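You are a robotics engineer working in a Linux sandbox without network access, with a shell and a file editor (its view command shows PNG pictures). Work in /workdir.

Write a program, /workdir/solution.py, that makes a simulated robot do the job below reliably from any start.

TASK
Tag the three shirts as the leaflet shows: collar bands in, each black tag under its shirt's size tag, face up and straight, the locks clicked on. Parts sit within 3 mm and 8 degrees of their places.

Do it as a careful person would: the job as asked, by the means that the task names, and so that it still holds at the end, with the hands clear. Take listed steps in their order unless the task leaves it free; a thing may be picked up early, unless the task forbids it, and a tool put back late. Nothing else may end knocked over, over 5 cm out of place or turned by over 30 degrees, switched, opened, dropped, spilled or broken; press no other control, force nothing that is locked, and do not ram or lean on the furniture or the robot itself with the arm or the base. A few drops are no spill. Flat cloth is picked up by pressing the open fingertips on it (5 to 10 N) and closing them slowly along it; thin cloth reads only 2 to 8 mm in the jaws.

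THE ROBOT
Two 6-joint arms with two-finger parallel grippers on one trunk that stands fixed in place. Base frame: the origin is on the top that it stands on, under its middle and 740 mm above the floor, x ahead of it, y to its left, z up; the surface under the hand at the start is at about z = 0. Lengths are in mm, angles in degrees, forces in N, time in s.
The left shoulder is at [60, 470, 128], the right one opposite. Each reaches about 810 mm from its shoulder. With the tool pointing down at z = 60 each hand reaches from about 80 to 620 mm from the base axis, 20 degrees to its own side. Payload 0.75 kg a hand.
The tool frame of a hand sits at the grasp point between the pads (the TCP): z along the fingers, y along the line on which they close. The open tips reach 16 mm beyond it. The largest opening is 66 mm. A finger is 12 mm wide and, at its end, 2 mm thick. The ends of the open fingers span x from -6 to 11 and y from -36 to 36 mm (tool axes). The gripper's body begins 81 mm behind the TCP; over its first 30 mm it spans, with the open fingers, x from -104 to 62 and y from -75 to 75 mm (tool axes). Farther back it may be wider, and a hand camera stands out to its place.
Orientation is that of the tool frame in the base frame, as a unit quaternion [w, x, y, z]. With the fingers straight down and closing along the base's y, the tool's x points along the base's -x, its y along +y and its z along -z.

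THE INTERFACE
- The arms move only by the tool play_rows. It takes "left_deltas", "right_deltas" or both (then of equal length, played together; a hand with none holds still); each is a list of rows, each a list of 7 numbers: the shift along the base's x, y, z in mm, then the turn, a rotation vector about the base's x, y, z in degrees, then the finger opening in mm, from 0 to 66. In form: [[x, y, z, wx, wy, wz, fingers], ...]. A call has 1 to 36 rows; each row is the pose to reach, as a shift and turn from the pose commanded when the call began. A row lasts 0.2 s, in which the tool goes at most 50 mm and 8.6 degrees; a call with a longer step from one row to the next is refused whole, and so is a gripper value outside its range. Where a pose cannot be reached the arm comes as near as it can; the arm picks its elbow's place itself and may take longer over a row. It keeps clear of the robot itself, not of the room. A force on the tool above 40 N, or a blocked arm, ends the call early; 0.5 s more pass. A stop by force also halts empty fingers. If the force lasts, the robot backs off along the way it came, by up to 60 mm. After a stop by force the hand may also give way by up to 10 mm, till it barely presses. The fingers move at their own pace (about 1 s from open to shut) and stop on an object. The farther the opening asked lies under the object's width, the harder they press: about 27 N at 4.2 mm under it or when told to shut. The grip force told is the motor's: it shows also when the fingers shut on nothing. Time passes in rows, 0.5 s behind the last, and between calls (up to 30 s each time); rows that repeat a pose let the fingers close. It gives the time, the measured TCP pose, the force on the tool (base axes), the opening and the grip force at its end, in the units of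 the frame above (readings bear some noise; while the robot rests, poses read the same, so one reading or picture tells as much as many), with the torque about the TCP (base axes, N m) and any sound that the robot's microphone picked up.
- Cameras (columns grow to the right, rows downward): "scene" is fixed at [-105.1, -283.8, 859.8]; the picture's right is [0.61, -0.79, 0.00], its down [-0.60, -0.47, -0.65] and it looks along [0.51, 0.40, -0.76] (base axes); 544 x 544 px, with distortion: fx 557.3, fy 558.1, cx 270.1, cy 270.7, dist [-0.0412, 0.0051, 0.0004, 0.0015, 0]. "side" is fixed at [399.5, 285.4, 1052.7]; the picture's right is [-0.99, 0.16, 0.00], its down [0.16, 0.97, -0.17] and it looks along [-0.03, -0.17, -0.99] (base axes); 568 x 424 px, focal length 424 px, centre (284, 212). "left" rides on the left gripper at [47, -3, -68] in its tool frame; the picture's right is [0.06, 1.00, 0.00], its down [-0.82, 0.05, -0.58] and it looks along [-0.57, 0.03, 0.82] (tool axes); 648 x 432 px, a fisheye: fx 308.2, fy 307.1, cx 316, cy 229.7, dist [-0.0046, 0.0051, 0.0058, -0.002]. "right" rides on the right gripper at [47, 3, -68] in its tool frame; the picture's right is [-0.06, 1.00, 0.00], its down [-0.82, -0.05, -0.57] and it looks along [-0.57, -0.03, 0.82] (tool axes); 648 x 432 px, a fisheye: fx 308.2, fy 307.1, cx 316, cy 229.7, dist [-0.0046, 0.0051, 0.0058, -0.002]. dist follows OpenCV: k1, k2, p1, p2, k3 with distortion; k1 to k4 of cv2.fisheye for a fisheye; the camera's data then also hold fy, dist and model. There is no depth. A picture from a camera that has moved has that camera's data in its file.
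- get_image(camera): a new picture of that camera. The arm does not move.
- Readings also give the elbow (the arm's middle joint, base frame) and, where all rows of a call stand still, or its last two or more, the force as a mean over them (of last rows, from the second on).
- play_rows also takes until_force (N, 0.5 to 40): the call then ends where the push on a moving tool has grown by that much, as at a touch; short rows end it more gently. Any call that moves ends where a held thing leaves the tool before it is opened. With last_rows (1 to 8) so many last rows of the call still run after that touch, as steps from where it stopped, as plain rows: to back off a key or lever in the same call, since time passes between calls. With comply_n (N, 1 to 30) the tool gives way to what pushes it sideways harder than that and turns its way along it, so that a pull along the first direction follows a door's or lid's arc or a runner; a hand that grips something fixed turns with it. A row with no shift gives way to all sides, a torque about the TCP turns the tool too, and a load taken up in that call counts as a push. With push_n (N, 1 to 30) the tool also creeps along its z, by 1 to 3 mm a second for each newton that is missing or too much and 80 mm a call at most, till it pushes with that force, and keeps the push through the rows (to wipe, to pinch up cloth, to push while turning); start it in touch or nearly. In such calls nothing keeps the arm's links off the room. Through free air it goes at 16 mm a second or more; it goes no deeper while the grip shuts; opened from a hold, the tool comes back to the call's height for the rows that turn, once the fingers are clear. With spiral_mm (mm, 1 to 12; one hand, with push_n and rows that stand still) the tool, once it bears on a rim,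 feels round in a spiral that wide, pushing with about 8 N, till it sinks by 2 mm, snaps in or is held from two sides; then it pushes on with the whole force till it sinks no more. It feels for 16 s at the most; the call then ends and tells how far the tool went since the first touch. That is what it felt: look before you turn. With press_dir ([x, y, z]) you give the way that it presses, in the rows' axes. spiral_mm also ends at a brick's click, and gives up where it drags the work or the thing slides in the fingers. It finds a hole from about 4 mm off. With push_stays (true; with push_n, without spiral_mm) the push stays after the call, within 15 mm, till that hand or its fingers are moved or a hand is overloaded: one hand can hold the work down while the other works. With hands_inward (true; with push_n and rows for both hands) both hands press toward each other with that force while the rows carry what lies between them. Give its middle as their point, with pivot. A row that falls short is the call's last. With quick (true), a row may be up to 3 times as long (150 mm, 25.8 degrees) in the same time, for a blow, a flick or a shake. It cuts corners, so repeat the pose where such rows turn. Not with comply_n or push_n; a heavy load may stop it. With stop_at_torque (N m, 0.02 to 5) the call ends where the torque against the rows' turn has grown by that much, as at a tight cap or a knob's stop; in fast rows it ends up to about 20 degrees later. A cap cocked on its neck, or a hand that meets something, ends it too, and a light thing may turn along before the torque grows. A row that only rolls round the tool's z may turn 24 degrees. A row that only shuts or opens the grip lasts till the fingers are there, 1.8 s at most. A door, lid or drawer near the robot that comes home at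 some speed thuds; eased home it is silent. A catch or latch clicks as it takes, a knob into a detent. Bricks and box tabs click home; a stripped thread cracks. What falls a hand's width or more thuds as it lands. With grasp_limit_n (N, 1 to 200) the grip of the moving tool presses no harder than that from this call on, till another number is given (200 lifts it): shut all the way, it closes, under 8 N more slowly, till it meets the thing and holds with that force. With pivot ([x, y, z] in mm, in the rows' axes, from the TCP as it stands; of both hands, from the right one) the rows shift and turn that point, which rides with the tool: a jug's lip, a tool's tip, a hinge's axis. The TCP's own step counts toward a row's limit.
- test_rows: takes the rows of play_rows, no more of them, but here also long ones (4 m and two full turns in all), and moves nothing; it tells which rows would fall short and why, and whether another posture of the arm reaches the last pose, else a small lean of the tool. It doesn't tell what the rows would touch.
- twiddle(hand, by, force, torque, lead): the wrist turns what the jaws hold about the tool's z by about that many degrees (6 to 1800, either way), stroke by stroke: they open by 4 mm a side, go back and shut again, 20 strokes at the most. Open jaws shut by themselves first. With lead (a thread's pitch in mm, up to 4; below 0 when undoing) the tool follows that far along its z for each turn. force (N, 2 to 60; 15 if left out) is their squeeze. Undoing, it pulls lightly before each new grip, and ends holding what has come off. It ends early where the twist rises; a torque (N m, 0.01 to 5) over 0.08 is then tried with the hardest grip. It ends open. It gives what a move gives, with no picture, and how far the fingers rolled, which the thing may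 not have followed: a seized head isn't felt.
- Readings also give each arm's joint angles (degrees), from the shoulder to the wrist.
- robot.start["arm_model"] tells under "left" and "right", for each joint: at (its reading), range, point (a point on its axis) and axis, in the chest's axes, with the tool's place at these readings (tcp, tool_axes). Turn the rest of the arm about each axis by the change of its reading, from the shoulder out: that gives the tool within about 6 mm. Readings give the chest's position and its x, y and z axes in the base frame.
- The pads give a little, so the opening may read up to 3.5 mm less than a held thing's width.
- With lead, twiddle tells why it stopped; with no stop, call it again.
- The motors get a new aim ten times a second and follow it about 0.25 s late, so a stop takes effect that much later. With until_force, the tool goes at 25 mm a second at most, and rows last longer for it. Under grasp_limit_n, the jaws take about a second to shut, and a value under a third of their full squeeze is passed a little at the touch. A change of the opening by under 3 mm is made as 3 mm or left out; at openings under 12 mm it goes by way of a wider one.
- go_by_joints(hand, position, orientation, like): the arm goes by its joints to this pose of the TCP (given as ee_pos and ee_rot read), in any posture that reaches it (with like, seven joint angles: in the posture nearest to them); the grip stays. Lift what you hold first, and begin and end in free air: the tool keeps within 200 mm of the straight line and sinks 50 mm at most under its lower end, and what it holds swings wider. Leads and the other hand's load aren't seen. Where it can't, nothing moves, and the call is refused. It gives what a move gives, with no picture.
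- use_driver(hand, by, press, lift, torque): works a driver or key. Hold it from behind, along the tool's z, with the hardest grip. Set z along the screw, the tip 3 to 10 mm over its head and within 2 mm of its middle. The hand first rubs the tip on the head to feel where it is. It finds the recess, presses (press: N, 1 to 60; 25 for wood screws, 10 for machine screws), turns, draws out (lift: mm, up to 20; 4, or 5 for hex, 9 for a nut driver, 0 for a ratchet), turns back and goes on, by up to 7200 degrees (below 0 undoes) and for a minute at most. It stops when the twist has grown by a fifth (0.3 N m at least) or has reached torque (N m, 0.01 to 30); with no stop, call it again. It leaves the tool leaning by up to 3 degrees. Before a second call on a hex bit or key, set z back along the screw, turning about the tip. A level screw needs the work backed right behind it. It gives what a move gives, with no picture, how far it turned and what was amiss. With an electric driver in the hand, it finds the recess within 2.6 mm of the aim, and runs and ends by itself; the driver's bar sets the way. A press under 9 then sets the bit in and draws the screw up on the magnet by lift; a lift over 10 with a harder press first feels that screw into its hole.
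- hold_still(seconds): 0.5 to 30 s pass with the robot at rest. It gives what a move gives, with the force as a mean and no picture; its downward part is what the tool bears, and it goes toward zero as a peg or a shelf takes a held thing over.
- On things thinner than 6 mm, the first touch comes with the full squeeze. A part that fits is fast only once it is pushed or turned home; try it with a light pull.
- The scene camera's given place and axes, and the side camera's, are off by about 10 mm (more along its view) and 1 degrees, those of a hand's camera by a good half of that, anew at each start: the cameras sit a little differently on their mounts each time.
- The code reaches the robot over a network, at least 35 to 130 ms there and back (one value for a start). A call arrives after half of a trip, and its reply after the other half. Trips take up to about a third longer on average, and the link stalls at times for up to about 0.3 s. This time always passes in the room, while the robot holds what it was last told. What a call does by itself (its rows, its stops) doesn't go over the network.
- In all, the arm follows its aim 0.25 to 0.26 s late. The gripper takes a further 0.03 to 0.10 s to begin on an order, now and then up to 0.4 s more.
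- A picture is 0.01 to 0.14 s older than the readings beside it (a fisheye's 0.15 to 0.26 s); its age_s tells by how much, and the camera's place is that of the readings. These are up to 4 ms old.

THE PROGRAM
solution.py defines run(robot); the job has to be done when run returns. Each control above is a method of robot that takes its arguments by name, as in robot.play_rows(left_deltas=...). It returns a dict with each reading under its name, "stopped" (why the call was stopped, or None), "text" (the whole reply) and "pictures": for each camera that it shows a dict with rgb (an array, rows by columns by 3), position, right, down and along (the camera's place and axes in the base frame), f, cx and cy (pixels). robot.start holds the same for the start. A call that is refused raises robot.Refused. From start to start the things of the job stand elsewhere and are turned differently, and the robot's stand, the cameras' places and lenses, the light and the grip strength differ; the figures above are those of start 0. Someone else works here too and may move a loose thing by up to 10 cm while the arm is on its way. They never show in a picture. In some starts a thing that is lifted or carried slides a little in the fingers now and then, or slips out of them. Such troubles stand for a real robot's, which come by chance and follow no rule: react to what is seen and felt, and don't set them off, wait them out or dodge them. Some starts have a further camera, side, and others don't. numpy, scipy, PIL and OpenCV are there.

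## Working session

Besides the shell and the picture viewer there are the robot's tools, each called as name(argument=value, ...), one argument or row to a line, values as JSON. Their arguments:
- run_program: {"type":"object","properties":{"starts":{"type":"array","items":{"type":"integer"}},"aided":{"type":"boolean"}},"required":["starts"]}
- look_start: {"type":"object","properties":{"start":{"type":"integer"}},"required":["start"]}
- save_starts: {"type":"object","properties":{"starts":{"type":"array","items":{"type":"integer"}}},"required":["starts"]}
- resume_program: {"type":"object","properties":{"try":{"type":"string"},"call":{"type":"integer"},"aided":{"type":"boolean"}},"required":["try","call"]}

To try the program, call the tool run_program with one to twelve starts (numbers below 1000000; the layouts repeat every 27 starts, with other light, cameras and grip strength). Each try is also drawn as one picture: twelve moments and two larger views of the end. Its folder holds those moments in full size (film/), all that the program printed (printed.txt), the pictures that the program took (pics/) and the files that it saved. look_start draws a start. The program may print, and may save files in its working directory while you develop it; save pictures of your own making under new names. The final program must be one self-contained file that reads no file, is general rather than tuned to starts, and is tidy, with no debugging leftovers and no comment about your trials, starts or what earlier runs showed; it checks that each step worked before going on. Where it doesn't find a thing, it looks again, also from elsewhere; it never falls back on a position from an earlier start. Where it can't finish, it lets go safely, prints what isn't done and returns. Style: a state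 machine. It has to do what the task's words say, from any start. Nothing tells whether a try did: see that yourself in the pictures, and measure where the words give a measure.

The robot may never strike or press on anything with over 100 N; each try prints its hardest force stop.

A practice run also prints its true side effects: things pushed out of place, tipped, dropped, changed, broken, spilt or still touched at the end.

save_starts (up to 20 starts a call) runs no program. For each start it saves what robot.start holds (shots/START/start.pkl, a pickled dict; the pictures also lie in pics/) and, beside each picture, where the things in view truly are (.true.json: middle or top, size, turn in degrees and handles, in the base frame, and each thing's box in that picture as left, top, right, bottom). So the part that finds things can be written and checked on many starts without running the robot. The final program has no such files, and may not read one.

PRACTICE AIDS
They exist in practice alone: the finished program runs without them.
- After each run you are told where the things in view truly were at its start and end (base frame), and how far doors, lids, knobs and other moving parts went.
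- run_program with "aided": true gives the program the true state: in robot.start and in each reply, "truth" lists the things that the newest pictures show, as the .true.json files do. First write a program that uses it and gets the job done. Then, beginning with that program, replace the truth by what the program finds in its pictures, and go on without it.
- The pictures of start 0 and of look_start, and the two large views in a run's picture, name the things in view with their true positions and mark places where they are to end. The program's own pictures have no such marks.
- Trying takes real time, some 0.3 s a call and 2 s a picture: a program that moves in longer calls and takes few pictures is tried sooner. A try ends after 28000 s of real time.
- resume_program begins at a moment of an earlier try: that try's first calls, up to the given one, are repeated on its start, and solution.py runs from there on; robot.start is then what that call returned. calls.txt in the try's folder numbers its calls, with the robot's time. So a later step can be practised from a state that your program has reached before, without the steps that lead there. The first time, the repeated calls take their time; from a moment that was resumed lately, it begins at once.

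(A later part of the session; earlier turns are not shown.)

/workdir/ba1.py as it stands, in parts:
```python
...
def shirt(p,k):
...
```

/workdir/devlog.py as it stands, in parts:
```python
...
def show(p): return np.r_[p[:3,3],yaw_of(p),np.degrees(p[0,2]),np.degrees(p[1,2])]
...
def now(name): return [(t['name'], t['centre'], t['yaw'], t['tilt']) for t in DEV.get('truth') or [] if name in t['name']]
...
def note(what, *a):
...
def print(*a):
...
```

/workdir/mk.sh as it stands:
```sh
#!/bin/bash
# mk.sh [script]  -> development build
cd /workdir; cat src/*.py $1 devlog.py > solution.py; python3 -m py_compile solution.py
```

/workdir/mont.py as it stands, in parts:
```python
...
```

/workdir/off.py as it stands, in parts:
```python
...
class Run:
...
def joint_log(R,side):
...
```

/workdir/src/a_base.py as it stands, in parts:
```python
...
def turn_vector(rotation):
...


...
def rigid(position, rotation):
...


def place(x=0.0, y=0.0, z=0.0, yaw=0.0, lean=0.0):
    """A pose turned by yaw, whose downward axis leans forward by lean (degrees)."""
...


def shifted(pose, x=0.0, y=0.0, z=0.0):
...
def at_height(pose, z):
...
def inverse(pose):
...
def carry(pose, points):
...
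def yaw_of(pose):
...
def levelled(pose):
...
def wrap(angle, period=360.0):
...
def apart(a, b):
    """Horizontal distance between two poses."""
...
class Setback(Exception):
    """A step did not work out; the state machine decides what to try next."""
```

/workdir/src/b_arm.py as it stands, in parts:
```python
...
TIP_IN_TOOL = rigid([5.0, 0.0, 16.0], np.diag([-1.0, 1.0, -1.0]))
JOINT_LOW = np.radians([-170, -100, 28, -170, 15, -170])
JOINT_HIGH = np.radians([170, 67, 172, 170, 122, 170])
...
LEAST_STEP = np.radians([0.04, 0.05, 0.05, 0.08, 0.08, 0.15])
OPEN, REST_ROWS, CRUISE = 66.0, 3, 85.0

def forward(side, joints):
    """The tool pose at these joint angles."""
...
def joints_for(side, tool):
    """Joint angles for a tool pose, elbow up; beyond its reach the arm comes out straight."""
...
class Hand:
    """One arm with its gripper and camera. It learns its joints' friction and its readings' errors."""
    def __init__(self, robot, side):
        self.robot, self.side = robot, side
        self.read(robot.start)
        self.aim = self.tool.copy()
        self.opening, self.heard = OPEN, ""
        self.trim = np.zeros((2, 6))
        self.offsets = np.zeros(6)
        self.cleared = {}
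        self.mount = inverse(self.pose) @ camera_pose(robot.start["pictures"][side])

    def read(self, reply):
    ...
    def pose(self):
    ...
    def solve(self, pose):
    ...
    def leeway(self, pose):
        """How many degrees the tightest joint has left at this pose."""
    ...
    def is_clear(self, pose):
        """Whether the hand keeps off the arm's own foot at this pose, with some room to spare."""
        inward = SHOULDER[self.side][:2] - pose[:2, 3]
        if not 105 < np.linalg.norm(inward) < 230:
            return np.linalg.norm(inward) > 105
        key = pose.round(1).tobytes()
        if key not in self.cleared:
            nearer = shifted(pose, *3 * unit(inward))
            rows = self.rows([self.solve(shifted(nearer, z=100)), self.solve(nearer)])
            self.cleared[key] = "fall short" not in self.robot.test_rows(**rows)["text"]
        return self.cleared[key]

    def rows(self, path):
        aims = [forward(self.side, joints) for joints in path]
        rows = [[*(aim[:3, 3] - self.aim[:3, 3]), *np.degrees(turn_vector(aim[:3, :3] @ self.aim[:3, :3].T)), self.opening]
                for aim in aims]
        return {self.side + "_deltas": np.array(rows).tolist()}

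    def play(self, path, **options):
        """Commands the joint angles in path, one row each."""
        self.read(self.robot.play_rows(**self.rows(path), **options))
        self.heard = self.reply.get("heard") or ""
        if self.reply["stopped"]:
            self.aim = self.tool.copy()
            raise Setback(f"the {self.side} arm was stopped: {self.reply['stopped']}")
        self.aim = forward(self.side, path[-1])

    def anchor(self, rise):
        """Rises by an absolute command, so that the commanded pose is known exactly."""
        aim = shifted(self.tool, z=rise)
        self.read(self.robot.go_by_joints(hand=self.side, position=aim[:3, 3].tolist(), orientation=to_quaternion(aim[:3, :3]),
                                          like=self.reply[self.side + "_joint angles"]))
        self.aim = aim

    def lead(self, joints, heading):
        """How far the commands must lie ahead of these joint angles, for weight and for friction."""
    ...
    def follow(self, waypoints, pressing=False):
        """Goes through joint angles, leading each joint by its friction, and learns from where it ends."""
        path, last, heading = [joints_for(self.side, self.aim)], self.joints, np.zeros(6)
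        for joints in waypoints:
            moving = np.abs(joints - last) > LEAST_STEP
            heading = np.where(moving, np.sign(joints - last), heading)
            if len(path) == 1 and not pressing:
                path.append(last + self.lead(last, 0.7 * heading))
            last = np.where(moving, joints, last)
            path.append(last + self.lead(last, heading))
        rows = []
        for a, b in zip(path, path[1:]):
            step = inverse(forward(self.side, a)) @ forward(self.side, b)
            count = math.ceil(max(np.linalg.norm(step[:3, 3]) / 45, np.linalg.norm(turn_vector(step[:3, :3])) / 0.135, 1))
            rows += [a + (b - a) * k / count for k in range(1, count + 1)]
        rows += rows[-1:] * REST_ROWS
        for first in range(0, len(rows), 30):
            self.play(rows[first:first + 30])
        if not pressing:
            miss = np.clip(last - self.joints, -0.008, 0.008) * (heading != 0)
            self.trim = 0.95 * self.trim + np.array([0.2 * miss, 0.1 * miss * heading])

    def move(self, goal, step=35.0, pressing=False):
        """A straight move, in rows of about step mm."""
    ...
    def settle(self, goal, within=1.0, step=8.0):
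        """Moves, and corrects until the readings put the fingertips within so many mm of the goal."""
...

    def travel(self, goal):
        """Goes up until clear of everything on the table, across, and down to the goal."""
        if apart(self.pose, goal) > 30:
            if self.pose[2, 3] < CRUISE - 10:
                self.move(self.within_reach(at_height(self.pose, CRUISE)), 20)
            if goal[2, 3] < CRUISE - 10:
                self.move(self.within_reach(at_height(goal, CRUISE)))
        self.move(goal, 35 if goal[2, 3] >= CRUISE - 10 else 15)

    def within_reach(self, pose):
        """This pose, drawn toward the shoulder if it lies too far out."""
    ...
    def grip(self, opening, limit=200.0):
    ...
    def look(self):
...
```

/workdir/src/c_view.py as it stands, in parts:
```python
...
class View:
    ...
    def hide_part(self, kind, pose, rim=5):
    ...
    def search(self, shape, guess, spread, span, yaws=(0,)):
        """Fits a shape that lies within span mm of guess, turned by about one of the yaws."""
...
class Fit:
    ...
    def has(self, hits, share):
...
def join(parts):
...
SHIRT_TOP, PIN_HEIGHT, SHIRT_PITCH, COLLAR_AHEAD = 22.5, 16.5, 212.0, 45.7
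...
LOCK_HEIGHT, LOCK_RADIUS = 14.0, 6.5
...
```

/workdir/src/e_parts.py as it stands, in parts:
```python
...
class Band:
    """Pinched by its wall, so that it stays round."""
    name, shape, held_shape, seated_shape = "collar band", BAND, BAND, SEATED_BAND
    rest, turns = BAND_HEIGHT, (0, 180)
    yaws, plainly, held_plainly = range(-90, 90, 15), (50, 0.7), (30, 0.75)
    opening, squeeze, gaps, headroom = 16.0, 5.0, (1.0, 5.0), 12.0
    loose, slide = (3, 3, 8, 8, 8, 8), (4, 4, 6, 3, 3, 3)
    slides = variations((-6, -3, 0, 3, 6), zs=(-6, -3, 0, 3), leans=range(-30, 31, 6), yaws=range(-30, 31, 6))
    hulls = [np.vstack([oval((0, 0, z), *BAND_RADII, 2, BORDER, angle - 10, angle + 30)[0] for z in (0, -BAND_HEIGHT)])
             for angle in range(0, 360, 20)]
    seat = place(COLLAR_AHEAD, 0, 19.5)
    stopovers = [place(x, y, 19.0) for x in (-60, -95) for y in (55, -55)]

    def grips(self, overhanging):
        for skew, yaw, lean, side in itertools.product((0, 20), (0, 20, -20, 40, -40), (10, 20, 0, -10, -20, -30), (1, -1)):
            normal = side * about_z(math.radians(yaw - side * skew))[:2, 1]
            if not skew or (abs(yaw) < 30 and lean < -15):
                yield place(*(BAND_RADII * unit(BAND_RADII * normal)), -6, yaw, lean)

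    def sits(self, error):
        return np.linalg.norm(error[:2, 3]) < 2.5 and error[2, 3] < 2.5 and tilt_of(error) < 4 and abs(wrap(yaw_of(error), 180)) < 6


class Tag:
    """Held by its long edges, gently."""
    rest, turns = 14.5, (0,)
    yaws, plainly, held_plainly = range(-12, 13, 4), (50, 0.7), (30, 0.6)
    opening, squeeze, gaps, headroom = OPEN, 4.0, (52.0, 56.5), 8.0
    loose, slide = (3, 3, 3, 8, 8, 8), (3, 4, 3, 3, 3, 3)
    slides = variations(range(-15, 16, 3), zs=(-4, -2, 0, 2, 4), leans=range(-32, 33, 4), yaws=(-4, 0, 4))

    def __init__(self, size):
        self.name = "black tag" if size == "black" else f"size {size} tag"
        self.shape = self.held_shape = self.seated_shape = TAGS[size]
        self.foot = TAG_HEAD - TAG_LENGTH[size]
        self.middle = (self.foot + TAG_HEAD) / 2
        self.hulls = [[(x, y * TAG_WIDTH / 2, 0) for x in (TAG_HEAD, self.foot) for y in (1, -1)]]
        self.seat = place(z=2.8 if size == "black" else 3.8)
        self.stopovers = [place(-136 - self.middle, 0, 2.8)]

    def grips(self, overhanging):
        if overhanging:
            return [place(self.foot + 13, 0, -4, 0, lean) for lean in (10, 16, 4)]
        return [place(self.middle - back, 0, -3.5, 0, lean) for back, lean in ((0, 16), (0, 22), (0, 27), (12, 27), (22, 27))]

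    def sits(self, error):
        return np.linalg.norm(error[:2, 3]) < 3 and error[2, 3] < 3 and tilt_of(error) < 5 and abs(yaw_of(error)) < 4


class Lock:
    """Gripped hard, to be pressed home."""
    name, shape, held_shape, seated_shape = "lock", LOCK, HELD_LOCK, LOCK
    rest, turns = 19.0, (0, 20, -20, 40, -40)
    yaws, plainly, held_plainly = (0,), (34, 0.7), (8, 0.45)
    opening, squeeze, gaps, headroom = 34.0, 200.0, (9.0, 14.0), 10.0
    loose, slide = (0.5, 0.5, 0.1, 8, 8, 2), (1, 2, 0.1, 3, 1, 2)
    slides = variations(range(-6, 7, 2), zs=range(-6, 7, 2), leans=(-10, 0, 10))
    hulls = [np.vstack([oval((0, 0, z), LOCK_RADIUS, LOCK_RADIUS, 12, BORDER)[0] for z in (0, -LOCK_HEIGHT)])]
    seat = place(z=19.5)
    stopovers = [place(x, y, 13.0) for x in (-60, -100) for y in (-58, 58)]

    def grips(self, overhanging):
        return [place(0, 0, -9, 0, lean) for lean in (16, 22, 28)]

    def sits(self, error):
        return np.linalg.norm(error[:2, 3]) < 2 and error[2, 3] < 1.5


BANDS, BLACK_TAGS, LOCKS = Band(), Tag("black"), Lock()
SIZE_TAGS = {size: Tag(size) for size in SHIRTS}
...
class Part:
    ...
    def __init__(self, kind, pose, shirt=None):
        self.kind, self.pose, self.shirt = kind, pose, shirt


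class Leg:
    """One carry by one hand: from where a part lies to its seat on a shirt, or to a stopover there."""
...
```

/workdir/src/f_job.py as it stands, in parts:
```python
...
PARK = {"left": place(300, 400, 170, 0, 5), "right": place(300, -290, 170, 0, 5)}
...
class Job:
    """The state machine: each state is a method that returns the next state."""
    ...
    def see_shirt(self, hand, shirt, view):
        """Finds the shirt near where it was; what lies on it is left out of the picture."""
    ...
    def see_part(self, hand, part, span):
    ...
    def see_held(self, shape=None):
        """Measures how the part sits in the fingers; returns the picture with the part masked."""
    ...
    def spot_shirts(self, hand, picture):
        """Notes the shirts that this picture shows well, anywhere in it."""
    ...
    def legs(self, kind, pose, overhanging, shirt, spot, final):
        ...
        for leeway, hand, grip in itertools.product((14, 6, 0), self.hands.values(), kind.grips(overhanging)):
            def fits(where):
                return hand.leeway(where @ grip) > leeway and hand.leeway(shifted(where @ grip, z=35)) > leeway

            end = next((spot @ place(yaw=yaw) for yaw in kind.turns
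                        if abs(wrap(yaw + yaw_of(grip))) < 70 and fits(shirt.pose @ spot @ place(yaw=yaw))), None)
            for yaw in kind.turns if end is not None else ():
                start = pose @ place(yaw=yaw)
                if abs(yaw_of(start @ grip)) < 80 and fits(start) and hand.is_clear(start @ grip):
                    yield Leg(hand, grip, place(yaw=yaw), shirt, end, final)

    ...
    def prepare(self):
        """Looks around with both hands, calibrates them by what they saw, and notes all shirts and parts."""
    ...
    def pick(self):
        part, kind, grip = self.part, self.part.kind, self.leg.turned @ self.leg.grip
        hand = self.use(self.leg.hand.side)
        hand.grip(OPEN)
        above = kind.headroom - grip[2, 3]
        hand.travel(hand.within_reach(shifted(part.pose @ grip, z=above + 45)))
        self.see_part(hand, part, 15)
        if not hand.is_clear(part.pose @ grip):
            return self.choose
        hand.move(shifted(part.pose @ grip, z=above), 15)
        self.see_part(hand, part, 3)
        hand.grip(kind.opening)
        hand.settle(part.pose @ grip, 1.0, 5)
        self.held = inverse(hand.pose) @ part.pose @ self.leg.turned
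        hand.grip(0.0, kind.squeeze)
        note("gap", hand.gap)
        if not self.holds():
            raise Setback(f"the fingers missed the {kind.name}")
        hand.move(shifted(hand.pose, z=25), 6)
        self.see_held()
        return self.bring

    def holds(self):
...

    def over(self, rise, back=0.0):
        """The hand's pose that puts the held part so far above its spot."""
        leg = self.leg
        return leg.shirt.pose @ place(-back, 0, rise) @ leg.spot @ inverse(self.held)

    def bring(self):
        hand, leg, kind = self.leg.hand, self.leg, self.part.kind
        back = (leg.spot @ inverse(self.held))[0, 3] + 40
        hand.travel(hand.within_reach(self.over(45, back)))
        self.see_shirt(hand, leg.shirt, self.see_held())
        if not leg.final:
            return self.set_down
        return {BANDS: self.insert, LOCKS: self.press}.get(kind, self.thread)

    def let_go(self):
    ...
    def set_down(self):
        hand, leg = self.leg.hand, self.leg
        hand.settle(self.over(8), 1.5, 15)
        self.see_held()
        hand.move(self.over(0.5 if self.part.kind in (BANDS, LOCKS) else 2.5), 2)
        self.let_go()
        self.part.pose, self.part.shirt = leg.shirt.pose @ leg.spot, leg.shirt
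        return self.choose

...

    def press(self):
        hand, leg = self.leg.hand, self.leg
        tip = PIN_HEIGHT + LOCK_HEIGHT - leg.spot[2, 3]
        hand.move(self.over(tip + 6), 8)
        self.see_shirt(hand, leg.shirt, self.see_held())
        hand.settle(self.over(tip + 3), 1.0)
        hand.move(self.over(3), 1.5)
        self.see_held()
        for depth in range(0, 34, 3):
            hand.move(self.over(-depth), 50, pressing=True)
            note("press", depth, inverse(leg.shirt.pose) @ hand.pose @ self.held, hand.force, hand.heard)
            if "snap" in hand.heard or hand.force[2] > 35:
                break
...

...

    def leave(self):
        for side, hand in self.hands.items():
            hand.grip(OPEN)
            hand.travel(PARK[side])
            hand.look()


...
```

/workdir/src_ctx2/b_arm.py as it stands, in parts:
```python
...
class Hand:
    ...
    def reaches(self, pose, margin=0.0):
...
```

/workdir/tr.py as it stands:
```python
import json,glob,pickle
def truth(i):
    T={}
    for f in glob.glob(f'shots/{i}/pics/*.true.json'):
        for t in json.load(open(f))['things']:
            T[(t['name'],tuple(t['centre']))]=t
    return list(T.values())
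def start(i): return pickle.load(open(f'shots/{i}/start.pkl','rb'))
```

```bash
cd /workdir && cat > t.py <<'E'
from off import *
rows=[]
for s in (4,5,6,7,8,9):
  R=Run(f'024_start{s}')
  for side in ('left','right'):
    L=[e for e in joint_log(R,side) if 'cmd' in e]
    for a,b in zip(L,L[1:]):
        if 'grasp_limit_n' in b['kw'] and not a['r']['stopped']:
            op=b['kw'][side+'_deltas'][0][6]; g0=a['r'][side+'_finger_gap']; g1=b['r'][side+'_finger_gap']
            rows.append((s,b['call'],op,g0,g1,*(b['tool'][:3,3]-a['tool'][:3,3]),*a['r'][side+'_contact_force'],b['r']['time_s']-a['r']['time_s']))
A=np.array(rows)
for name,m in (('preshape',(A[:,3]>64)&(A[:,2]>10)&(A[:,2]<40)),('open wide',(A[:,2]==66)&(A[:,3]<40)),('close tag',(A[:,2]==0)&(A[:,3]>64)),('close band',(A[:,2]==0)&(A[:,3]<18)),('close lock',(A[:,2]==0)&(A[:,3]>30)&(A[:,3]<40)),('rel tag',(A[:,2]==66)&(A[:,3]>50)&(A[:,3]<58))):
    B=A[m]; print(name,len(B),'mean',B[:,5:8].mean(0),'sd',B[:,5:8].std(0),'max',np.abs(B[:,5:8]).max(0),'corr fz',np.corrcoef(B[:,7],B[:,10])[0,1].round(2),'dt',B[:,11].mean().round(1))
B=A[(A[:,2]==0)&(A[:,3]>64)]; print(B[np.argsort(-np.abs(B[:,7]))[:8]].round(1))
E
python3 t.py
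```

```text
preshape 34 mean [-0.14 -0.06 -0.71] sd [0.39 0.38 0.65] max [1.6 1.2 2.4] corr fz 0.21 dt 1.9
open wide 35 mean [-0.53  0.17  1.16] sd [2.68 1.39 0.96] max [15.9  7.7  4. ] corr fz -0.14 dt 1.8
close tag 42 mean [-0.07 -0.04 -0.5 ] sd [0.69 0.68 2.05] max [2.1 2.3 7.1] corr fz -0.63 dt 2.2
close band 24 mean [-0.12 -0.11 -0.42] sd [0.5  0.6  0.54] max [1.1 1.6 1.5] corr fz -0.57 dt 2.0
close lock 10 mean [ 0.37  0.02 -0.2 ] sd [0.41 0.76 0.4 ] max [1.1 1.7 0.9] corr fz -0.32 dt 1.6
rel tag 38 mean [ 0.04  0.12 -0.21] sd [0.33 0.44 0.41] max [0.9 1.5 1.4] corr fz -0.14 dt 1.5
[[  9.  299.    0.   65.7  17.8   1.3   0.8   7.1  -2.   -3.   -7.6   6. ]
 [  7.  155.    0.   66.1  54.9   0.1  -0.2  -5.1  -0.6  -1.8   3.6   2. ]
 [  9.  273.    0.   65.7  54.7  -0.9   1.4  -4.9   2.   -1.7   5.    1.8]
 [  6.  210.    0.   66.   54.7   0.2   0.6   4.9  -9.4 -15.1  -2.7   1.8]
 [  4.  138.    0.   65.7  54.7  -1.6  -0.1  -4.2   2.    2.6   4.7   2. ]
 [  6.  284.    0.   65.5  54.5  -0.3   0.6  -2.7   4.4  -3.3   4.8   2. ]
 [  9.  140.    0.   65.9  54.7  -0.6  -0.6   2.1  18.  -21.6  -2.1   2.5]
 [  6.  182.    0.   65.8  54.5  -0.7   0.1  -1.8   2.6  -0.8   4.7   2. ]]
```

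```bash
cd /workdir && cat > stiff.py <<'E'
from off import *
def jac(side,q):
    T=forward(side,q); J=[]
    for k in range(6):
        U=forward(side,q+1e-5*np.eye(6)[k]); J.append(np.r_[(U[:3,3]-T[:3,3])/1000,turn_vector(U[:3,:3]@T[:3,:3].T)]/1e-5)
    return np.array(J)
if __name__=='__main__':
 for s in (4,7,9):
  R=Run(f'024_start{s}')
  for side in ('left','right'):
    L=[e for e in joint_log(R,side) if 'cmd' in e]
    k=[i for i,e in enumerate(L) if e['r']['stopped']]; L=L[:k[0]] if k else L
    tau=np.array([jac(side,np.radians(e['q']))@np.r_[e['r'][side+'_contact_force'],e['r'][side+'_torque']] for e in L])
    d=np.array([e['cmd'][-1]-e['q'] for e in L]); q=np.radians([e['q'] for e in L])
    out=[]
    for j in range(6):
        X=np.c_[tau[:,j],np.ones(len(L)),np.sin(q[:,1]),np.sin(q[:,1]+q[:,2])] if j in (1,2) else np.c_[tau[:,j],np.ones(len(L))]
        c=np.linalg.lstsq(X,d[:,j],rcond=None)[0]; out.append(f'{np.round(c,2)} r{np.std(d[:,j]-X@c):.2f}/{np.std(d[:,j]):.2f}')
    print(s,side,len(L),' '.join(out))
E
python3 stiff.py | sed 's/  */ /g'
```

```text
4 left 201 [-0.11 0.04] r0.19/0.20 [-0.25 -0.44 -0.74 -0.24] r0.77/1.00 [-0.11 0.16 0.02 -0.63] r0.33/0.50 [0.04 0.04] r0.19/0.19 [ 0.02 -0.01] r0.32/0.32 [-3.65e+08 8.00e-02] r0.28/0.28
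4 right 191 [-0.1 -0.01] r0.17/0.20 [-0.19 1.07 -0.3 -2.23] r0.99/1.19 [-0.12 0.04 0.14 -0.39] r0.36/0.57 [-0.06 -0.08] r0.21/0.21 [ 0.06 -0.14] r0.39/0.41 [-2.34e+08 5.00e-02] r0.27/0.27
7 left 165 [-0.07 0.01] r0.17/0.17 [-0.27 -0.59 -1.04 -0.31] r0.72/1.06 [-0.12 1.27 0.33 -1.7 ] r0.26/0.53 [0.05 0.04] r0.23/0.23 [ 0.07 -0.04] r0.33/0.35 [-1.53e+09 5.00e-02] r0.31/0.31
7 right 178 [-0.08 -0.01] r0.11/0.12 [-0.19 2.9 0.07 -4.3 ] r0.85/1.45 [-0.09 1.26 0.15 -1.75] r0.37/0.54 [-0.29 -0.04] r0.21/0.22 [ 0.05 -0.28] r0.57/0.58 [-3.48e+09 2.00e-02] r0.24/0.24
9 left 195 [-0.16 0.05] r0.15/0.17 [-0.27 -0.49 -0.4 -0.17] r0.74/0.92 [-0.11 0.2 -0.15 -0.56] r0.27/0.45 [0.13 0.07] r0.22/0.22 [ 0.04 -0.08] r0.32/0.33 [-20.55 0.03] r0.26/0.26
9 right 112 [-0.13 -0.03] r0.15/0.19 [-0.09 1.62 -0.29 -2.71] r0.94/0.99 [-0.1 0.79 0.04 -1.27] r0.31/0.54 [ 0.21 -0.03] r0.19/0.20 [0.05 0.03] r0.30/0.33 [-2.5e+09 -7.0e-02] r0.27/0.27
```

```bash
cd /workdir && python3 - <<'E'
s=open('src/b_arm.py').read()
s=s.replace('''        rows += rows[-1:] * REST_ROWS
''','''        rows += rows[-1:] * REST_ROWS
        if not pressing and self.ease is not None:
            rows += [last + self.lead(last, self.ease * heading)] * self.eased
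''')
s=s.replace("        self.cleared = {}\n","        self.cleared = {}\n        self.ease, self.eased = None, 1\n")
open('src/b_arm.py','w').write(s)
E
cat > e8.py <<'E'

def run(robot):
    rng = np.random.default_rng(1); res = collections.defaultdict(list)
    hands = {s: Hand(robot, s) for s in ("left", "right")}
    for h in hands.values(): h.anchor(50); h.move(PARK[h.side])
    for side, hand in hands.items():
        sg = 1 if side == "left" else -1
        for k in range(12):
            goal = hand.within_reach(place(rng.uniform(300, 500), sg * rng.uniform(-40, 250), 75, 0, 20))
            for ease, n in ((None, 1), (0.0, 1), (0.4, 1), (0.0, 3)):
                hand.ease, hand.eased = ease, n
                hand.move(hand.within_reach(shifted(goal, *rng.uniform(-30, 30, 2), 55)))
                hand.move(shifted(goal, z=12), 15)
                hand.move(goal, 5); a = hand.pose[:3, 3] - goal[:3, 3]
                hand.grip(54.0 if hand.opening > 60 else 66.0, 4); hand.play([joints_for(side, hand.aim)] * 4); b = hand.pose[:3, 3] - goal[:3, 3]
                res[ease, n].append(np.r_[a, b - a, b])
        hand.move(PARK[side])
    for k, v in res.items():
        v = np.array(v); print(k, "rms", np.sqrt((v ** 2).mean(0)).round(1), "max", np.abs(v).max(0).round(1))
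E
./mk.sh e8.py
```

```text
(no output)
```

run_program(
  starts=[9],
  aided=true,
)

```text
start 9: the program ran to its end; ended at 972 s after 486 calls; force stops 0; side effects: none; picture: runs/025_start9/film.png
truly, at the start (base frame, mm): shirt board middle [265.0, 51.0, 20.0], turned -88.0 degrees; collar band middle [196.0, 497.0, 10.0], turned -90.0 degrees; black hang tag middle [487.0, 374.0, 14.0], turned -90.0 degrees; size six tag middle [490.0, 128.0, 14.0], turned -90.0 degrees; collar band middle [293.0, 480.0, 10.0], turned -99.0 degrees; black hang tag middle [488.0, 210.0, 14.0], turned -90.0 degrees; size four tag middle [493.0, -36.0, 14.0], turned -90.0 degrees; collar band middle [374.0, 439.0, 10.0], turned -93.0 degrees; black hang tag middle [489.0, 46.0, 14.0], turned -90.0 degrees; size eight tag middle [487.0, 292.0, 14.0], turned -90.0 degrees; tag lock middle [511.0, -116.0, 12.0], turned 90.0 degrees; tag lock middle [475.0, -158.0, 12.0], turned 90.0 degrees; tag lock middle [511.0, -200.0, 12.0], turned 90.0 degrees; tag rack middle [492.0, 94.0, 7.0], turned -90.0 degrees; thumb nut middle [250.0, -425.0, 7.0], turned 90.0 degrees; thumb nut middle [310.0, -425.0, 7.0], turned 90.0 degrees
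truly, at the end (base frame, mm): shirt board middle [265.0, 51.0, 20.0], turned -88.0 degrees; collar band middle [196.0, 497.0, 10.0], turned -90.0 degrees; black hang tag middle [487.0, 374.0, 14.0], turned -90.0 degrees; size six tag middle [490.0, 128.0, 14.0], turned -90.0 degrees; collar band middle [293.0, 480.0, 10.0], turned -99.0 degrees; black hang tag middle [488.0, 210.0, 14.0], turned -90.0 degrees; size four tag middle [493.0, -36.0, 14.0], turned -90.0 degrees; collar band middle [374.0, 439.0, 10.0], turned -93.0 degrees; black hang tag middle [489.0, 46.0, 14.0], turned -90.0 degrees; size eight tag middle [487.0, 292.0, 14.0], turned -90.0 degrees; tag lock middle [511.0, -116.0, 12.0], turned 90.0 degrees; tag lock middle [475.0, -158.0, 12.0], turned 90.0 degrees; tag lock middle [511.0, -200.0, 12.0], turned 90.0 degrees; thumb nut middle [310.0, -425.0, 7.0], turned 90.0 degrees; thumb nut middle [250.0, -425.0, 7.0], turned 90.0 degrees; eyelet middle [370.0, -425.0, 8.0], turned 90.0 degrees
(None, 1) rms [0.5 0.6 1.5 0.4 0.6 2.2 0.4 0.6 2. ] max [1.9 1.7 4.3 1.  1.2 6.5 1.5 1.4 4.2]
(0.0, 1) rms [0.5 0.6 0.7 0.3 0.3 0.6 0.6 0.6 0.8] max [1.3 1.4 1.6 1.  1.1 2.6 1.7 1.5 1.8]
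(0.4, 1) rms [0.7 0.4 0.8 0.4 0.4 0.8 0.6 0.4 1.3] max [1.7 0.9 1.6 1.3 0.9 2.5 1.3 1.1 3.1]
(0.0, 3) rms [0.5 0.6 0.9 0.3 0.3 0.1 0.6 0.6 1. ] max [1.5 1.1 2.  0.9 0.8 0.5 1.5 1.1 2. ]
```

```bash
cd /workdir && python3 - <<'E'
s=open('src/b_arm.py').read()
s=s.replace('''        if not pressing and self.ease is not None:
            rows += [last + self.lead(last, self.ease * heading)] * self.eased
''','''        if not pressing:
            rows += [last + self.lead(last, 0)] * REST_ROWS
''')
s=s.replace("        self.ease, self.eased = None, 1\n","")
s=s.replace('''"""Goes through joint angles, leading each joint by its friction, and learns from where it ends."""''','''"""Goes through joint angles, leading each joint by its friction, eases off, and learns from where it ends."""''')
open('src/b_arm.py','w').write(s)
E
cat > e9.py <<'E'

def run(robot):
    job = Job(robot); job.prepare()
    kind = SIZE_TAGS[4]; part = job.part = next(p for p in job.parts if p.kind is kind)
    hand = job.hands["right"]; shirt = job.shirts[8]
    job.leg = Leg(hand, place(kind.middle, 0, -4, 0, 20), place(), shirt, kind.seat, True)
    job.pick()
    for name, spot in (("table", place(400, -345, 1.0)), ("placket", shirt.pose @ place(-30, 0, 3)), ("cloth", shirt.pose @ place(-40, -52, 1))):
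        for lean, over in ((10, 2), (20, 4), (0, 4), (10, 7)):
            if job.held is not None:
                hand.travel(shifted(spot, z=30) @ inverse(job.held)); hand.settle(shifted(spot, z=7) @ inverse(job.held)); job.let_go(); part.pose = spot
            grip = place(kind.middle, 0, 0, 0, lean)
            hand.move(shifted(part.pose @ grip, z=30)); job.see_part(hand, part, 12)
            hand.settle(shifted(part.pose @ grip, z=4), 1.0); job.see_part(hand, part, 3)
            goal = levelled(part.pose) @ grip
            hand.move(shifted(goal, z=-1), 2)
            hand.move(shifted(goal, z=-1 - over), 2, pressing=True)
            a = show(inverse(part.pose) @ hand.pose).round(1); f = hand.force
            job.held = inverse(hand.pose) @ part.pose
            hand.opening = 0.0; hand.play([joints_for("right", hand.aim)] * 3, grasp_limit_n=4)
            gap = hand.gap
            try:
                if not job.holds(): raise Setback("missed")
                hand.move(shifted(hand.pose, z=15), 3); job.see_held()
                print(name, lean, over, a[2:], f, gap, "OK", show(job.held).round(1))
                if over == 4 and lean == 0: break
            except Setback as e:
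                print(name, lean, over, a[2:], f, gap, str(e)[:40]); hand.look(); job.held = None
                hand.move(shifted(hand.pose, z=20), 4); hand.grip(OPEN); hand.anchor(10)
        if job.held is None: break
E
./mk.sh e9.py
```

```text
(no output)
```

run_program(
  starts=[9],
  aided=true,
)

```text
start 9: the program ran to its end; ended at 181 s after 89 calls; force stops 1, the hardest at 43 N; side effects: none; picture: runs/026_start9/film.png
truly, at the start (base frame, mm): shirt board middle [265.0, 51.0, 20.0], turned -88.0 degrees; collar band middle [196.0, 497.0, 10.0], turned -90.0 degrees; black hang tag middle [487.0, 374.0, 14.0], turned -90.0 degrees; size six tag middle [490.0, 128.0, 14.0], turned -90.0 degrees; collar band middle [293.0, 480.0, 10.0], turned -99.0 degrees; black hang tag middle [488.0, 210.0, 14.0], turned -90.0 degrees; size four tag middle [493.0, -36.0, 14.0], turned -90.0 degrees; collar band middle [374.0, 439.0, 10.0], turned -93.0 degrees; black hang tag middle [489.0, 46.0, 14.0], turned -90.0 degrees; size eight tag middle [487.0, 292.0, 14.0], turned -90.0 degrees; tag lock middle [511.0, -116.0, 12.0], turned 90.0 degrees; tag lock middle [475.0, -158.0, 12.0], turned 90.0 degrees; tag lock middle [511.0, -200.0, 12.0], turned 90.0 degrees; tag rack middle [492.0, 94.0, 7.0], turned -90.0 degrees; thumb nut middle [250.0, -425.0, 7.0], turned 90.0 degrees; thumb nut middle [310.0, -425.0, 7.0], turned 90.0 degrees
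truly, at the end (base frame, mm): shirt board middle [265.0, 51.0, 20.0], turned -88.0 degrees; collar band middle [196.0, 497.0, 10.0], turned -90.0 degrees; black hang tag middle [487.0, 374.0, 14.0], turned -90.0 degrees; size six tag middle [490.0, 128.0, 14.0], turned -90.0 degrees; collar band middle [293.0, 480.0, 10.0], turned -99.0 degrees; black hang tag middle [488.0, 210.0, 14.0], turned -90.0 degrees; size four tag middle [370.0, -348.0, 0.0], turned -90.0 degrees; collar band middle [374.0, 439.0, 10.0], turned -93.0 degrees; black hang tag middle [489.0, 46.0, 14.0], turned -90.0 degrees; size eight tag middle [487.0, 292.0, 14.0], turned -90.0 degrees; tag lock middle [511.0, -116.0, 12.0], turned 90.0 degrees; tag lock middle [475.0, -158.0, 12.0], turned 90.0 degrees; tag lock middle [511.0, -200.0, 12.0], turned 90.0 degrees; eyelet middle [370.0, -425.0, 8.0], turned 90.0 degrees; eyelet middle [415.0, -425.0, 8.0], turned 90.0 degrees; thumb nut middle [310.0, -425.0, 7.0], turned 90.0 degrees
table 10 2 [ -0.2  -0.3 -10.9  -0.4] [-4.9  1.9 21.4] 61.2 missed
table 20 4 [  0.6  -0.4 -20.5  -0.3] [-12.5   1.9  34.3] 59.4 missed
table 0 4 [-1.2 -0.1 -0.9 -0.2] [ 1.3  0.8 23.9] 64.0 missed
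Traceback (most recent call last):
  File "solution.py", line 1260, in run
    try: _run(Spy(robot))
         ~~~~^^^^^^^^^^^^
  File "solution.py", line 1190, in run
    hand.move(shifted(goal, z=-1 - over), 2, pressing=True)
    ~~~~~~~~~^^^^^^^^^^^^^^^^^^^^^^^^^^^^^^^^^^^^^^^^^^^^^^
  File "solution.py", line 261, in move
    self.follow([np.clip(self.solve(pose), JOINT_LOW - 0.07, JOINT_HIGH + 0.07) for pose in poses], pressing)
    ~~~~~~~~~~~^^^^^^^^^^^^^^^^^^^^^^^^^^^^^^^^^^^^^^^^^^^^^^^^^^^^^^^^^^^^^^^^^^^^^^^^^^^^^^^^^^^^^^^^^^^^^^
  File "solution.py", line 244, in follow
    self.play(rows[first:first + 30])
    ~~~~~~~~~^^^^^^^^^^^^^^^^^^^^^^^^
  File "solution.py", line 207, in play
    raise Setback(f"the {self.side} arm was stopped: {self.reply['stopped']}")
<run_path>.Setback: the right arm was stopped: stopped in row 7 (right hand): the force on the tool passed its limit at 43 N (the readings are from after the stop); the commanded pose is now the measured one
```

```bash
cd /workdir && python3 - <<'E'
s=open('e9.py').read()
s=s.replace("((10, 2), (20, 4), (0, 4), (10, 7))","((0, 0.4), (15, 0.4), (0, 1.0), (15, 1.0))")
s=s.replace('''            hand.move(shifted(goal, z=-1), 2)
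            hand.move(shifted(goal, z=-1 - over), 2, pressing=True)
''','''            hand.move(shifted(goal, z=-3.5), 2)
            q = hand.solve(shifted(hand.pose, z=-over)); hand.play([q + hand.lead(q, 0)] * 4)
''').replace("if over == 4 and lean == 0: break","if over == 0.4 and lean == 15: break")
open('e9.py','w').write(s)
E
./mk.sh e9.py
```

```text
(no output)
```

run_program(
  starts=[9],
  aided=true,
)

```text
start 9: the program ran to its end; ended at 185 s after 96 calls; force stops 1, the hardest at 40 N; side effects: none; picture: runs/027_start9/film.png
truly, at the start (base frame, mm): shirt board middle [265.0, 51.0, 20.0], turned -88.0 degrees; collar band middle [196.0, 497.0, 10.0], turned -90.0 degrees; black hang tag middle [487.0, 374.0, 14.0], turned -90.0 degrees; size six tag middle [490.0, 128.0, 14.0], turned -90.0 degrees; collar band middle [293.0, 480.0, 10.0], turned -99.0 degrees; black hang tag middle [488.0, 210.0, 14.0], turned -90.0 degrees; size four tag middle [493.0, -36.0, 14.0], turned -90.0 degrees; collar band middle [374.0, 439.0, 10.0], turned -93.0 degrees; black hang tag middle [489.0, 46.0, 14.0], turned -90.0 degrees; size eight tag middle [487.0, 292.0, 14.0], turned -90.0 degrees; tag lock middle [511.0, -116.0, 12.0], turned 90.0 degrees; tag lock middle [475.0, -158.0, 12.0], turned 90.0 degrees; tag lock middle [511.0, -200.0, 12.0], turned 90.0 degrees; tag rack middle [492.0, 94.0, 7.0], turned -90.0 degrees; thumb nut middle [250.0, -425.0, 7.0], turned 90.0 degrees; thumb nut middle [310.0, -425.0, 7.0], turned 90.0 degrees
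truly, at the end (base frame, mm): shirt board middle [265.0, 51.0, 20.0], turned -88.0 degrees; collar band middle [196.0, 497.0, 10.0], turned -90.0 degrees; black hang tag middle [487.0, 374.0, 14.0], turned -90.0 degrees; size six tag middle [490.0, 128.0, 14.0], turned -90.0 degrees; collar band middle [293.0, 480.0, 10.0], turned -99.0 degrees; black hang tag middle [488.0, 210.0, 14.0], turned -90.0 degrees; size four tag middle [370.0, -342.0, 0.0], turned -94.0 degrees; collar band middle [374.0, 439.0, 10.0], turned -93.0 degrees; black hang tag middle [489.0, 46.0, 14.0], turned -90.0 degrees; size eight tag middle [487.0, 292.0, 14.0], turned -90.0 degrees; tag lock middle [511.0, -116.0, 12.0], turned 90.0 degrees; tag lock middle [475.0, -158.0, 12.0], turned 90.0 degrees; tag lock middle [511.0, -200.0, 12.0], turned 90.0 degrees; eyelet middle [370.0, -425.0, 8.0], turned 90.0 degrees; eyelet middle [415.0, -425.0, 8.0], turned 90.0 degrees; thumb nut middle [310.0, -425.0, 7.0], turned 90.0 degrees
table 0 0.4 [-1.1 -0.3 -0.6 -0.1] [-2.  -1.8  2.5] 54.7 the right arm was stopped: stopped in ro
table 15 0.4 [  0.4   0.1 -15.6  -0.4] [ 0.  -0.3  2.5] 54.7 the right arm was stopped: stopped in ro
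table 0 1.0 [-1.3 -0.3 -0.8 -0.1] [1.9 0.4 7.2] 62.9 missed
table 15 1.0 [  0.5  -0.6 -16.   -0.2] [-3.5 -2.4  4.3] 41.0 missed
```

```bash
cd /workdir && cat > t.py <<'E'
from off import *
R=Run(sys.argv[1])
for e in joint_log(R,'right'):
    if 'cmd' in e and e['call']>int(sys.argv[2]) and e['call']<int(sys.argv[3]): r=e['r']; print(e['call'],len(e['cmd']),(e['tool']@TIP_IN_TOOL)[:3,3].round(1),r['right_contact_force'],r['right_finger_gap'],r['right_grip_force'],(r['stopped'] or '')[:70])
E
python3 t.py 027_start9 48 75; ls runs/027_start9/pics | tail -14 | head -3
```

```text
49 12 [ 367.8 -346.    27.3] [-0.3, 1.6, 0.3] 65.7 0.1 
50 10 [ 367.4 -343.    32.9] [-4.5, -2.3, -3.6] 65.7 0.0 
52 11 [ 368.6 -344.4    6.1] [-2.6, -1.9, -2.5] 65.7 0.1 
54 12 [ 369.2 -344.     0.7] [-2.3, -0.2, 7.4] 65.7 0.8 
55 4 [ 369.2 -344.     0.7] [-2.0, -1.8, 2.5] 65.7 0.3 
56 3 [ 368.8 -343.3    1. ] [-3.4, 0.1, -0.1] 54.7 4.3 
57 12 [ 369.4 -343.4    2.1] [-2.7, -0.8, -1.6] 48.2 0.1 stopped in row 3 (right hand): the force on the tool passed its limit 
59 12 [ 373.6 -341.4   27.7] [1.6, -0.6, -0.5] 0.0 2.7 
60 3 [ 373.6 -340.9   27.7] [4.4, 0.8, 1.0] 65.7 0.1 
62 10 [ 367.3 -346.    29.5] [-0.5, -1.7, -3.0] 65.7 0.1 
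64 11 [ 367.6 -346.7    2.8] [0.2, -1.7, -2.6] 65.7 0.0 
65 8 [ 368.2 -345.6    3.8] [3.6, 2.9, -1.1] 65.7 0.0 
67 11 [ 369.  -345.4    1. ] [-0.2, 2.5, 11.3] 65.9 0.9 
68 4 [ 369.  -345.5    1.1] [0.0, -0.3, 2.5] 65.8 0.7 
69 3 [ 369.2 -347.9    1.1] [2.3, -1.3, 3.3] 54.7 3.4 
70 12 [ 368.  -348.5    7.9] [1.3, -0.6, 0.2] 38.6 0.0 stopped in row 4 (right hand): the held thing left the tool; the comma
72 12 [ 370.  -346.9   31.8] [-1.0, -0.6, -1.6] 0.0 0.1 
73 3 [ 370.1 -347.2   31.8] [0.5, -0.9, -1.5] 65.8 0.1 
091_right.json
091_right.png
097_right.json
```

```bash
cd /workdir && cat > t.py <<'E'
from off import *
for name in ('024_start5','024_start6'):
    R=Run(name); t0=0
    for i,(n,kw,r) in enumerate(R.D['calls']):
        if n=='play_rows':
            side=[k for k in kw if 'deltas' in k][0][:-7]
            if kw.get('grasp_limit_n') and kw[side+'_deltas'][0][6]==0: t0=r['time_s']; p0=np.array(r[side+'_ee_pos'])
            if r['stopped']: print(name,i+1,'after %.1f s'%(r['time_s']-t0),'moved',np.array(r[side+'_ee_pos'])-p0,'gap',r[side+'_finger_gap'],'grip',r[side+'_grip_force'],r.get('heard'),len(kw[side+'_deltas']),r['stopped'][:20])
    print([ (r['left_grip_force'],r['right_grip_force']) for n,kw,r in R.D['calls'][180:190] if n=='play_rows'])
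E
python3 t.py
```

```text
024_start5 189 after 7.4 s moved [-123.8  -65.1   74.5] gap 29.2 grip 0.1 None 12 stopped in row 6 (le
[(0.0, 0.0), (0.1, 0.0), (3.7, 0.0), (3.7, 0.1), (3.5, 0.1), (0.1, 0.1)]
024_start6 287 after 5.3 s moved [-0.6  0.1 77.4] gap 34.5 grip 0.0 None 7 stopped in row 7 (le
024_start6 312 after 11.9 s moved [-208.7  134.3   26.7] gap 39.6 grip 0.2 None 8 stopped in row 8 (ri
[(0.0, 0.1), (5.9, 0.0), (5.8, 0.0), (6.2, 0.1), (5.4, 0.1), (6.1, 0.0), (5.9, 0.0)]
```

```bash
cd /workdir && python3 - <<'E'
s=open('src/b_arm.py').read()
s=s.replace("OPEN, REST_ROWS, CRUISE = 66.0, 3, 85.0","OPEN, REST_ROWS, CRUISE = 66.0, 3, 62.0")
s=s.replace('''        self.opening, self.heard = OPEN, ""
''','''        self.opening, self.heard, self.anchored = OPEN, "", False
''')
s=s.replace('''        self.heard = self.reply.get("heard") or ""
        if self.reply["stopped"]:
            self.aim = self.tool.copy()
''','''        self.heard += self.reply.get("heard") or ""
        if self.reply["stopped"]:
            self.aim, self.anchored = self.tool.copy(), False
''')
s=s.replace('''        aim = shifted(self.tool, z=rise)
        self.read(''','''        aim = self.within_reach(shifted(self.pose, z=rise))
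        aim = forward(self.side, np.clip(self.solve(aim), JOINT_LOW, JOINT_HIGH))
        self.read(''')
s=s.replace('''        self.aim = aim

''','''        self.aim, self.anchored = aim, True

    def withdraw(self):
        """Rises out of whatever the fingers are among, also after a stop."""
        if not self.anchored:
            self.play([self.solve(self.within_reach(shifted(self.pose, z=rise))) for rise in (4, 8, 14, 20, 26, 26)])
            self.anchor(15)
        if self.pose[2, 3] < CRUISE + 10:
            self.move(self.within_reach(at_height(self.pose, CRUISE + 15)), 10)

''')
s=s.replace('''        if not pressing:
            miss = np.clip''','''        if not pressing:
            if np.linalg.norm(self.tool[:3, 3] - forward(self.side, last)[:3, 3]) > 25:
                self.anchored = False
                raise Setback(f"the {self.side} arm did not get where it was sent")
            miss = np.clip''')
s=s.replace('''    def travel(self, goal):
        """Goes up until clear of everything on the table, across, and down to the goal."""
        if apart(self.pose, goal) > 30:
            if self.pose[2, 3] < CRUISE - 10:
                self.move(self.within_reach(at_height(self.pose, CRUISE)), 20)
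            if goal[2, 3] < CRUISE - 10:
                self.move(self.within_reach(at_height(goal, CRUISE)))
        self.move(goal, 35 if goal[2, 3] >= CRUISE - 10 else 15)
''','''    def travel(self, goal, hanging=0.0):
        """Goes up until clear of everything on the table, with what hangs below the fingers; across; down to the goal."""
        height = CRUISE + hanging
        if apart(self.pose, goal) > 30:
            if self.pose[2, 3] < height - 5:
                self.move(self.within_reach(at_height(self.pose, height)), 15)
            if goal[2, 3] < height - 5:
                self.move(self.within_reach(at_height(goal, height)))
        self.move(goal, 35 if goal[2, 3] >= height - 5 else 15)
''')
open('src/b_arm.py','w').write(s)

s=open('src/e_parts.py').read()
s=s.replace("range(-90, 90, 15), (50, 0.7), (30, 0.75)","range(-90, 90, 15), (50, 0.7), (30, 0.6)")
s=s.replace("return [place(self.middle - back, 0, -3.5, 0, lean)","return [place(self.middle - back, 0, -4, 0, lean)")
s=s.replace("    loose, slide = (3, 3, 8, 8, 8, 8), (4, 4, 6, 3, 3, 3)\n","    loose, slide, seated = (3, 3, 8, 8, 8, 8), (4, 4, 6, 3, 3, 3), (3, 3, 8, 8, 8, 8)\n")
s=s.replace("    loose, slide = (3, 3, 3, 8, 8, 8), (3, 4, 3, 3, 3, 3)\n","    loose, slide, seated = (3, 3, 3, 8, 8, 8), (3, 4, 3, 3, 3, 3), (3, 3, 3, 8, 8, 8)\n")
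s=s.replace("    loose, slide = (0.5, 0.5, 0.1, 8, 8, 2), (1, 2, 0.1, 3, 1, 2)\n","    loose, slide, seated = (0.5, 0.5, 0.1, 8, 8, 2), (1, 2, 0.1, 3, 1, 2), (0.1, 0.1, 0.1, 0.4, 0.4, 3)\n")
s=s.replace("return np.linalg.norm(error[:2, 3]) < 2 and error[2, 3] < 1.5","return np.linalg.norm(error[:2, 3]) < 1.5 and error[2, 3] < 5")
s=s.replace('''        self.kind, self.pose, self.shirt = kind, pose, shirt
''','''        self.kind, self.pose, self.shirt, self.clicked = kind, pose, shirt, False
''')
open('src/e_parts.py','w').write(s)

s=open('src/f_job.py').read()
s=s.replace('''            def fits(where):
                return hand.leeway(where @ grip) > leeway and hand.leeway(shifted(where @ grip, z=35)) > leeway

            end = next((spot @ place(yaw=yaw) for yaw in kind.turns
                        if abs(wrap(yaw + yaw_of(grip))) < 70 and fits(shirt.pose @ spot @ place(yaw=yaw))), None)
            for yaw in kind.turns if end is not None else ():
                start = pose @ place(yaw=yaw)
                if abs(yaw_of(start @ grip)) < 80 and fits(start) and hand.is_clear(start @ grip):
''','''            ends = [spot @ place(yaw=yaw) for yaw in kind.turns if abs(wrap(yaw + yaw_of(grip))) < 70]
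            end = next((end for end in ends if hand.reaches(shirt.pose @ end @ grip, leeway)), None)
            for yaw in kind.turns if end is not None else ():
                start = pose @ place(yaw=yaw) @ grip
                if abs(yaw_of(start)) < 80 and hand.reaches(start, leeway):
''')
s=s.replace('''        if not hand.is_clear(part.pose @ grip):
            return self.choose
''','''        if not hand.reaches(part.pose @ grip, -1):
            return self.choose
''')
s=s.replace('''        hand.move(shifted(hand.pose, z=25), 6)
        self.see_held()
''','''        hand.move(hand.within_reach(at_height(hand.pose, CRUISE + self.hanging())), 8)
        self.see_held()
''')
s=s.replace('''    def over(self, rise''','''    def hanging(self):
        """How far the held part reaches below the fingertips."""
        hand = self.leg.hand
        return max(0.0, hand.pose[2, 3] - carry(hand.pose @ self.held, np.vstack(self.part.kind.hulls))[:, 2].min())

    def over(self, rise''')
s=s.replace("hand.travel(hand.within_reach(self.over(45, back)))","hand.travel(hand.within_reach(self.over(42, back)), self.hanging())")
s=s.replace("{BANDS: self.insert, LOCKS: self.press}","{BANDS: self.insert, LOCKS: self.cap}")
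s=s.replace("self.part.kind in (BANDS, LOCKS) else 2.5), 2)","self.part.kind in (BANDS, LOCKS) else 3), 2)")
a=s.index("    def press(self):"); b=s.index("    def leave(self):")
s=s[:a]+'''    def cap(self):
        """Sets the lock over the pin."""
        hand, leg = self.leg.hand, self.leg
        tip = PIN_HEIGHT + LOCK_HEIGHT - leg.spot[2, 3]
        for _ in range(4):
            hand.move(self.over(tip + 5), 8)
            self.see_shirt(hand, leg.shirt, self.see_held())
            hand.settle(self.over(tip + 2), 0.8)
            hand.move(self.over(4), 1.5)
            lock = inverse(leg.shirt.pose @ leg.spot) @ hand.pose @ self.held
            note("cap", lock, hand.force)
            if lock[2, 3] < 6.5:
                hand.move(self.over(1.5), 1.5)
                self.let_go()
                return self.check
        raise Setback("the lock does not go over the pin")

    def press(self):
        """Presses on the lock's top with the shut fingers until it clicks."""
        hand, leg = self.leg.hand, self.leg
        tips = shifted(leg.shirt.pose @ leg.spot @ rigid([0, 0, 0], leg.grip[:3, :3]) @ place(3.5), z=1.5)
        hand.grip(0.0)
        hand.move(shifted(tips, z=12), 12)
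        hand.settle(shifted(tips, z=3), 1.0)
        hand.heard = ""
        try:
            for depth in np.arange(0, 42, 2.5):
                hand.move(shifted(tips, z=-depth), 50, pressing=True)
                note("press", depth, inverse(tips) @ hand.pose, hand.force, hand.heard)
                if "snap" in hand.heard or hand.force[2] > 34:
                    break
        finally:
            self.part.clicked = "snap" in hand.heard
        hand.move(hand.pose, pressing=True)
        hand.withdraw()
        hand.grip(OPEN)
        if not self.part.clicked:
            raise Setback("the lock did not click")
        return self.check

    def check(self):
        """Looks, with the hand clear, whether the part sits as it should."""
        hand, shirt, part, kind = self.leg.hand, self.leg.shirt, self.part, self.part.kind
        hand.travel(hand.within_reach(shirt.pose @ place(-30, 0, 60, 0, 15)))
        picture = hand.picture()
        view = hand.view(picture)
        view.hide_part(kind, shirt.pose @ kind.seat, 9)
        self.see_shirt(hand, shirt, view)
        seat = shirt.pose @ kind.seat
        fit = hand.view(picture).search(kind.seated_shape, seat, kind.seated, 0 if kind is LOCKS else 5)
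        note("check", kind.name, fit, seat)
        if not (fit.has(*kind.plainly) and kind.sits(inverse(seat) @ fit.pose)):
            print(f"The {kind.name} does not sit on shirt {shirt.size}.")
            return self.seek
        if kind is LOCKS and not part.clicked:
            return self.press
        shirt.wears.append(kind)
        self.parts.remove(part)
        self.setbacks = 0
        return self.choose

    def seek(self):
        hand, kind = self.leg.hand, self.part.kind
        self.lost = self.part.pose
        for back in (60, 10):
            hand.travel(hand.within_reach(place(self.lost[0, 3] - back, self.lost[1, 3], 110, 0, 10))); hand.look()
        note("lost", self.lost, now(kind.name.split()[0]))
        self.parts.remove(self.part)
        self.setbacks += 3
        return self.survey

    def recover(self):
        if self.leg is None:
            for hand in self.hands.values():
                hand.withdraw()
            return self.survey
        hand, kind = self.leg.hand, self.part.kind
        hand.look()
        if self.holds():
            hand.withdraw()
            self.spot_shirts(hand, hand.picture())
            return self.bring
        if self.held is not None:
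            self.part.pose, self.held = hand.pose @ self.held, None
        hand.grip(max(hand.opening, kind.opening))
        hand.withdraw()
        hand.grip(OPEN)
        if self.part not in self.parts:
            return self.survey
        return self.check if self.leg.final and apart(self.part.pose, self.leg.shirt.pose @ kind.seat) < 30 else self.seek

'''+s[b:]
s=s.replace('''        for side, hand in self.hands.items():
            hand.grip(OPEN)
            hand.travel(PARK[side])
            hand.look()
''','''        for side, hand in self.hands.items():
            hand.grip(OPEN)
            hand.withdraw()
            hand.travel(PARK[side])
''')
open('src/f_job.py','w').write(s)

s=open('src/b_arm.py').read()
s=s.replace('''    def rows(self, path):''','''    def reaches(self, pose, leeway):
        """Whether the hand can come down to this pose with so many degrees left in every joint."""
        return self.leeway(pose) > leeway and self.leeway(shifted(pose, z=35)) > leeway and self.is_clear(pose)

    def rows(self, path):''')
s=s.replace("        if not 105 < np.linalg.norm(inward) < 230:","        if not 105 < np.linalg.norm(inward) < 200:")
open('src/b_arm.py','w').write(s)
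E
./mk.sh; python3 plan.py | grep -c 'no '
```

```text
0
```

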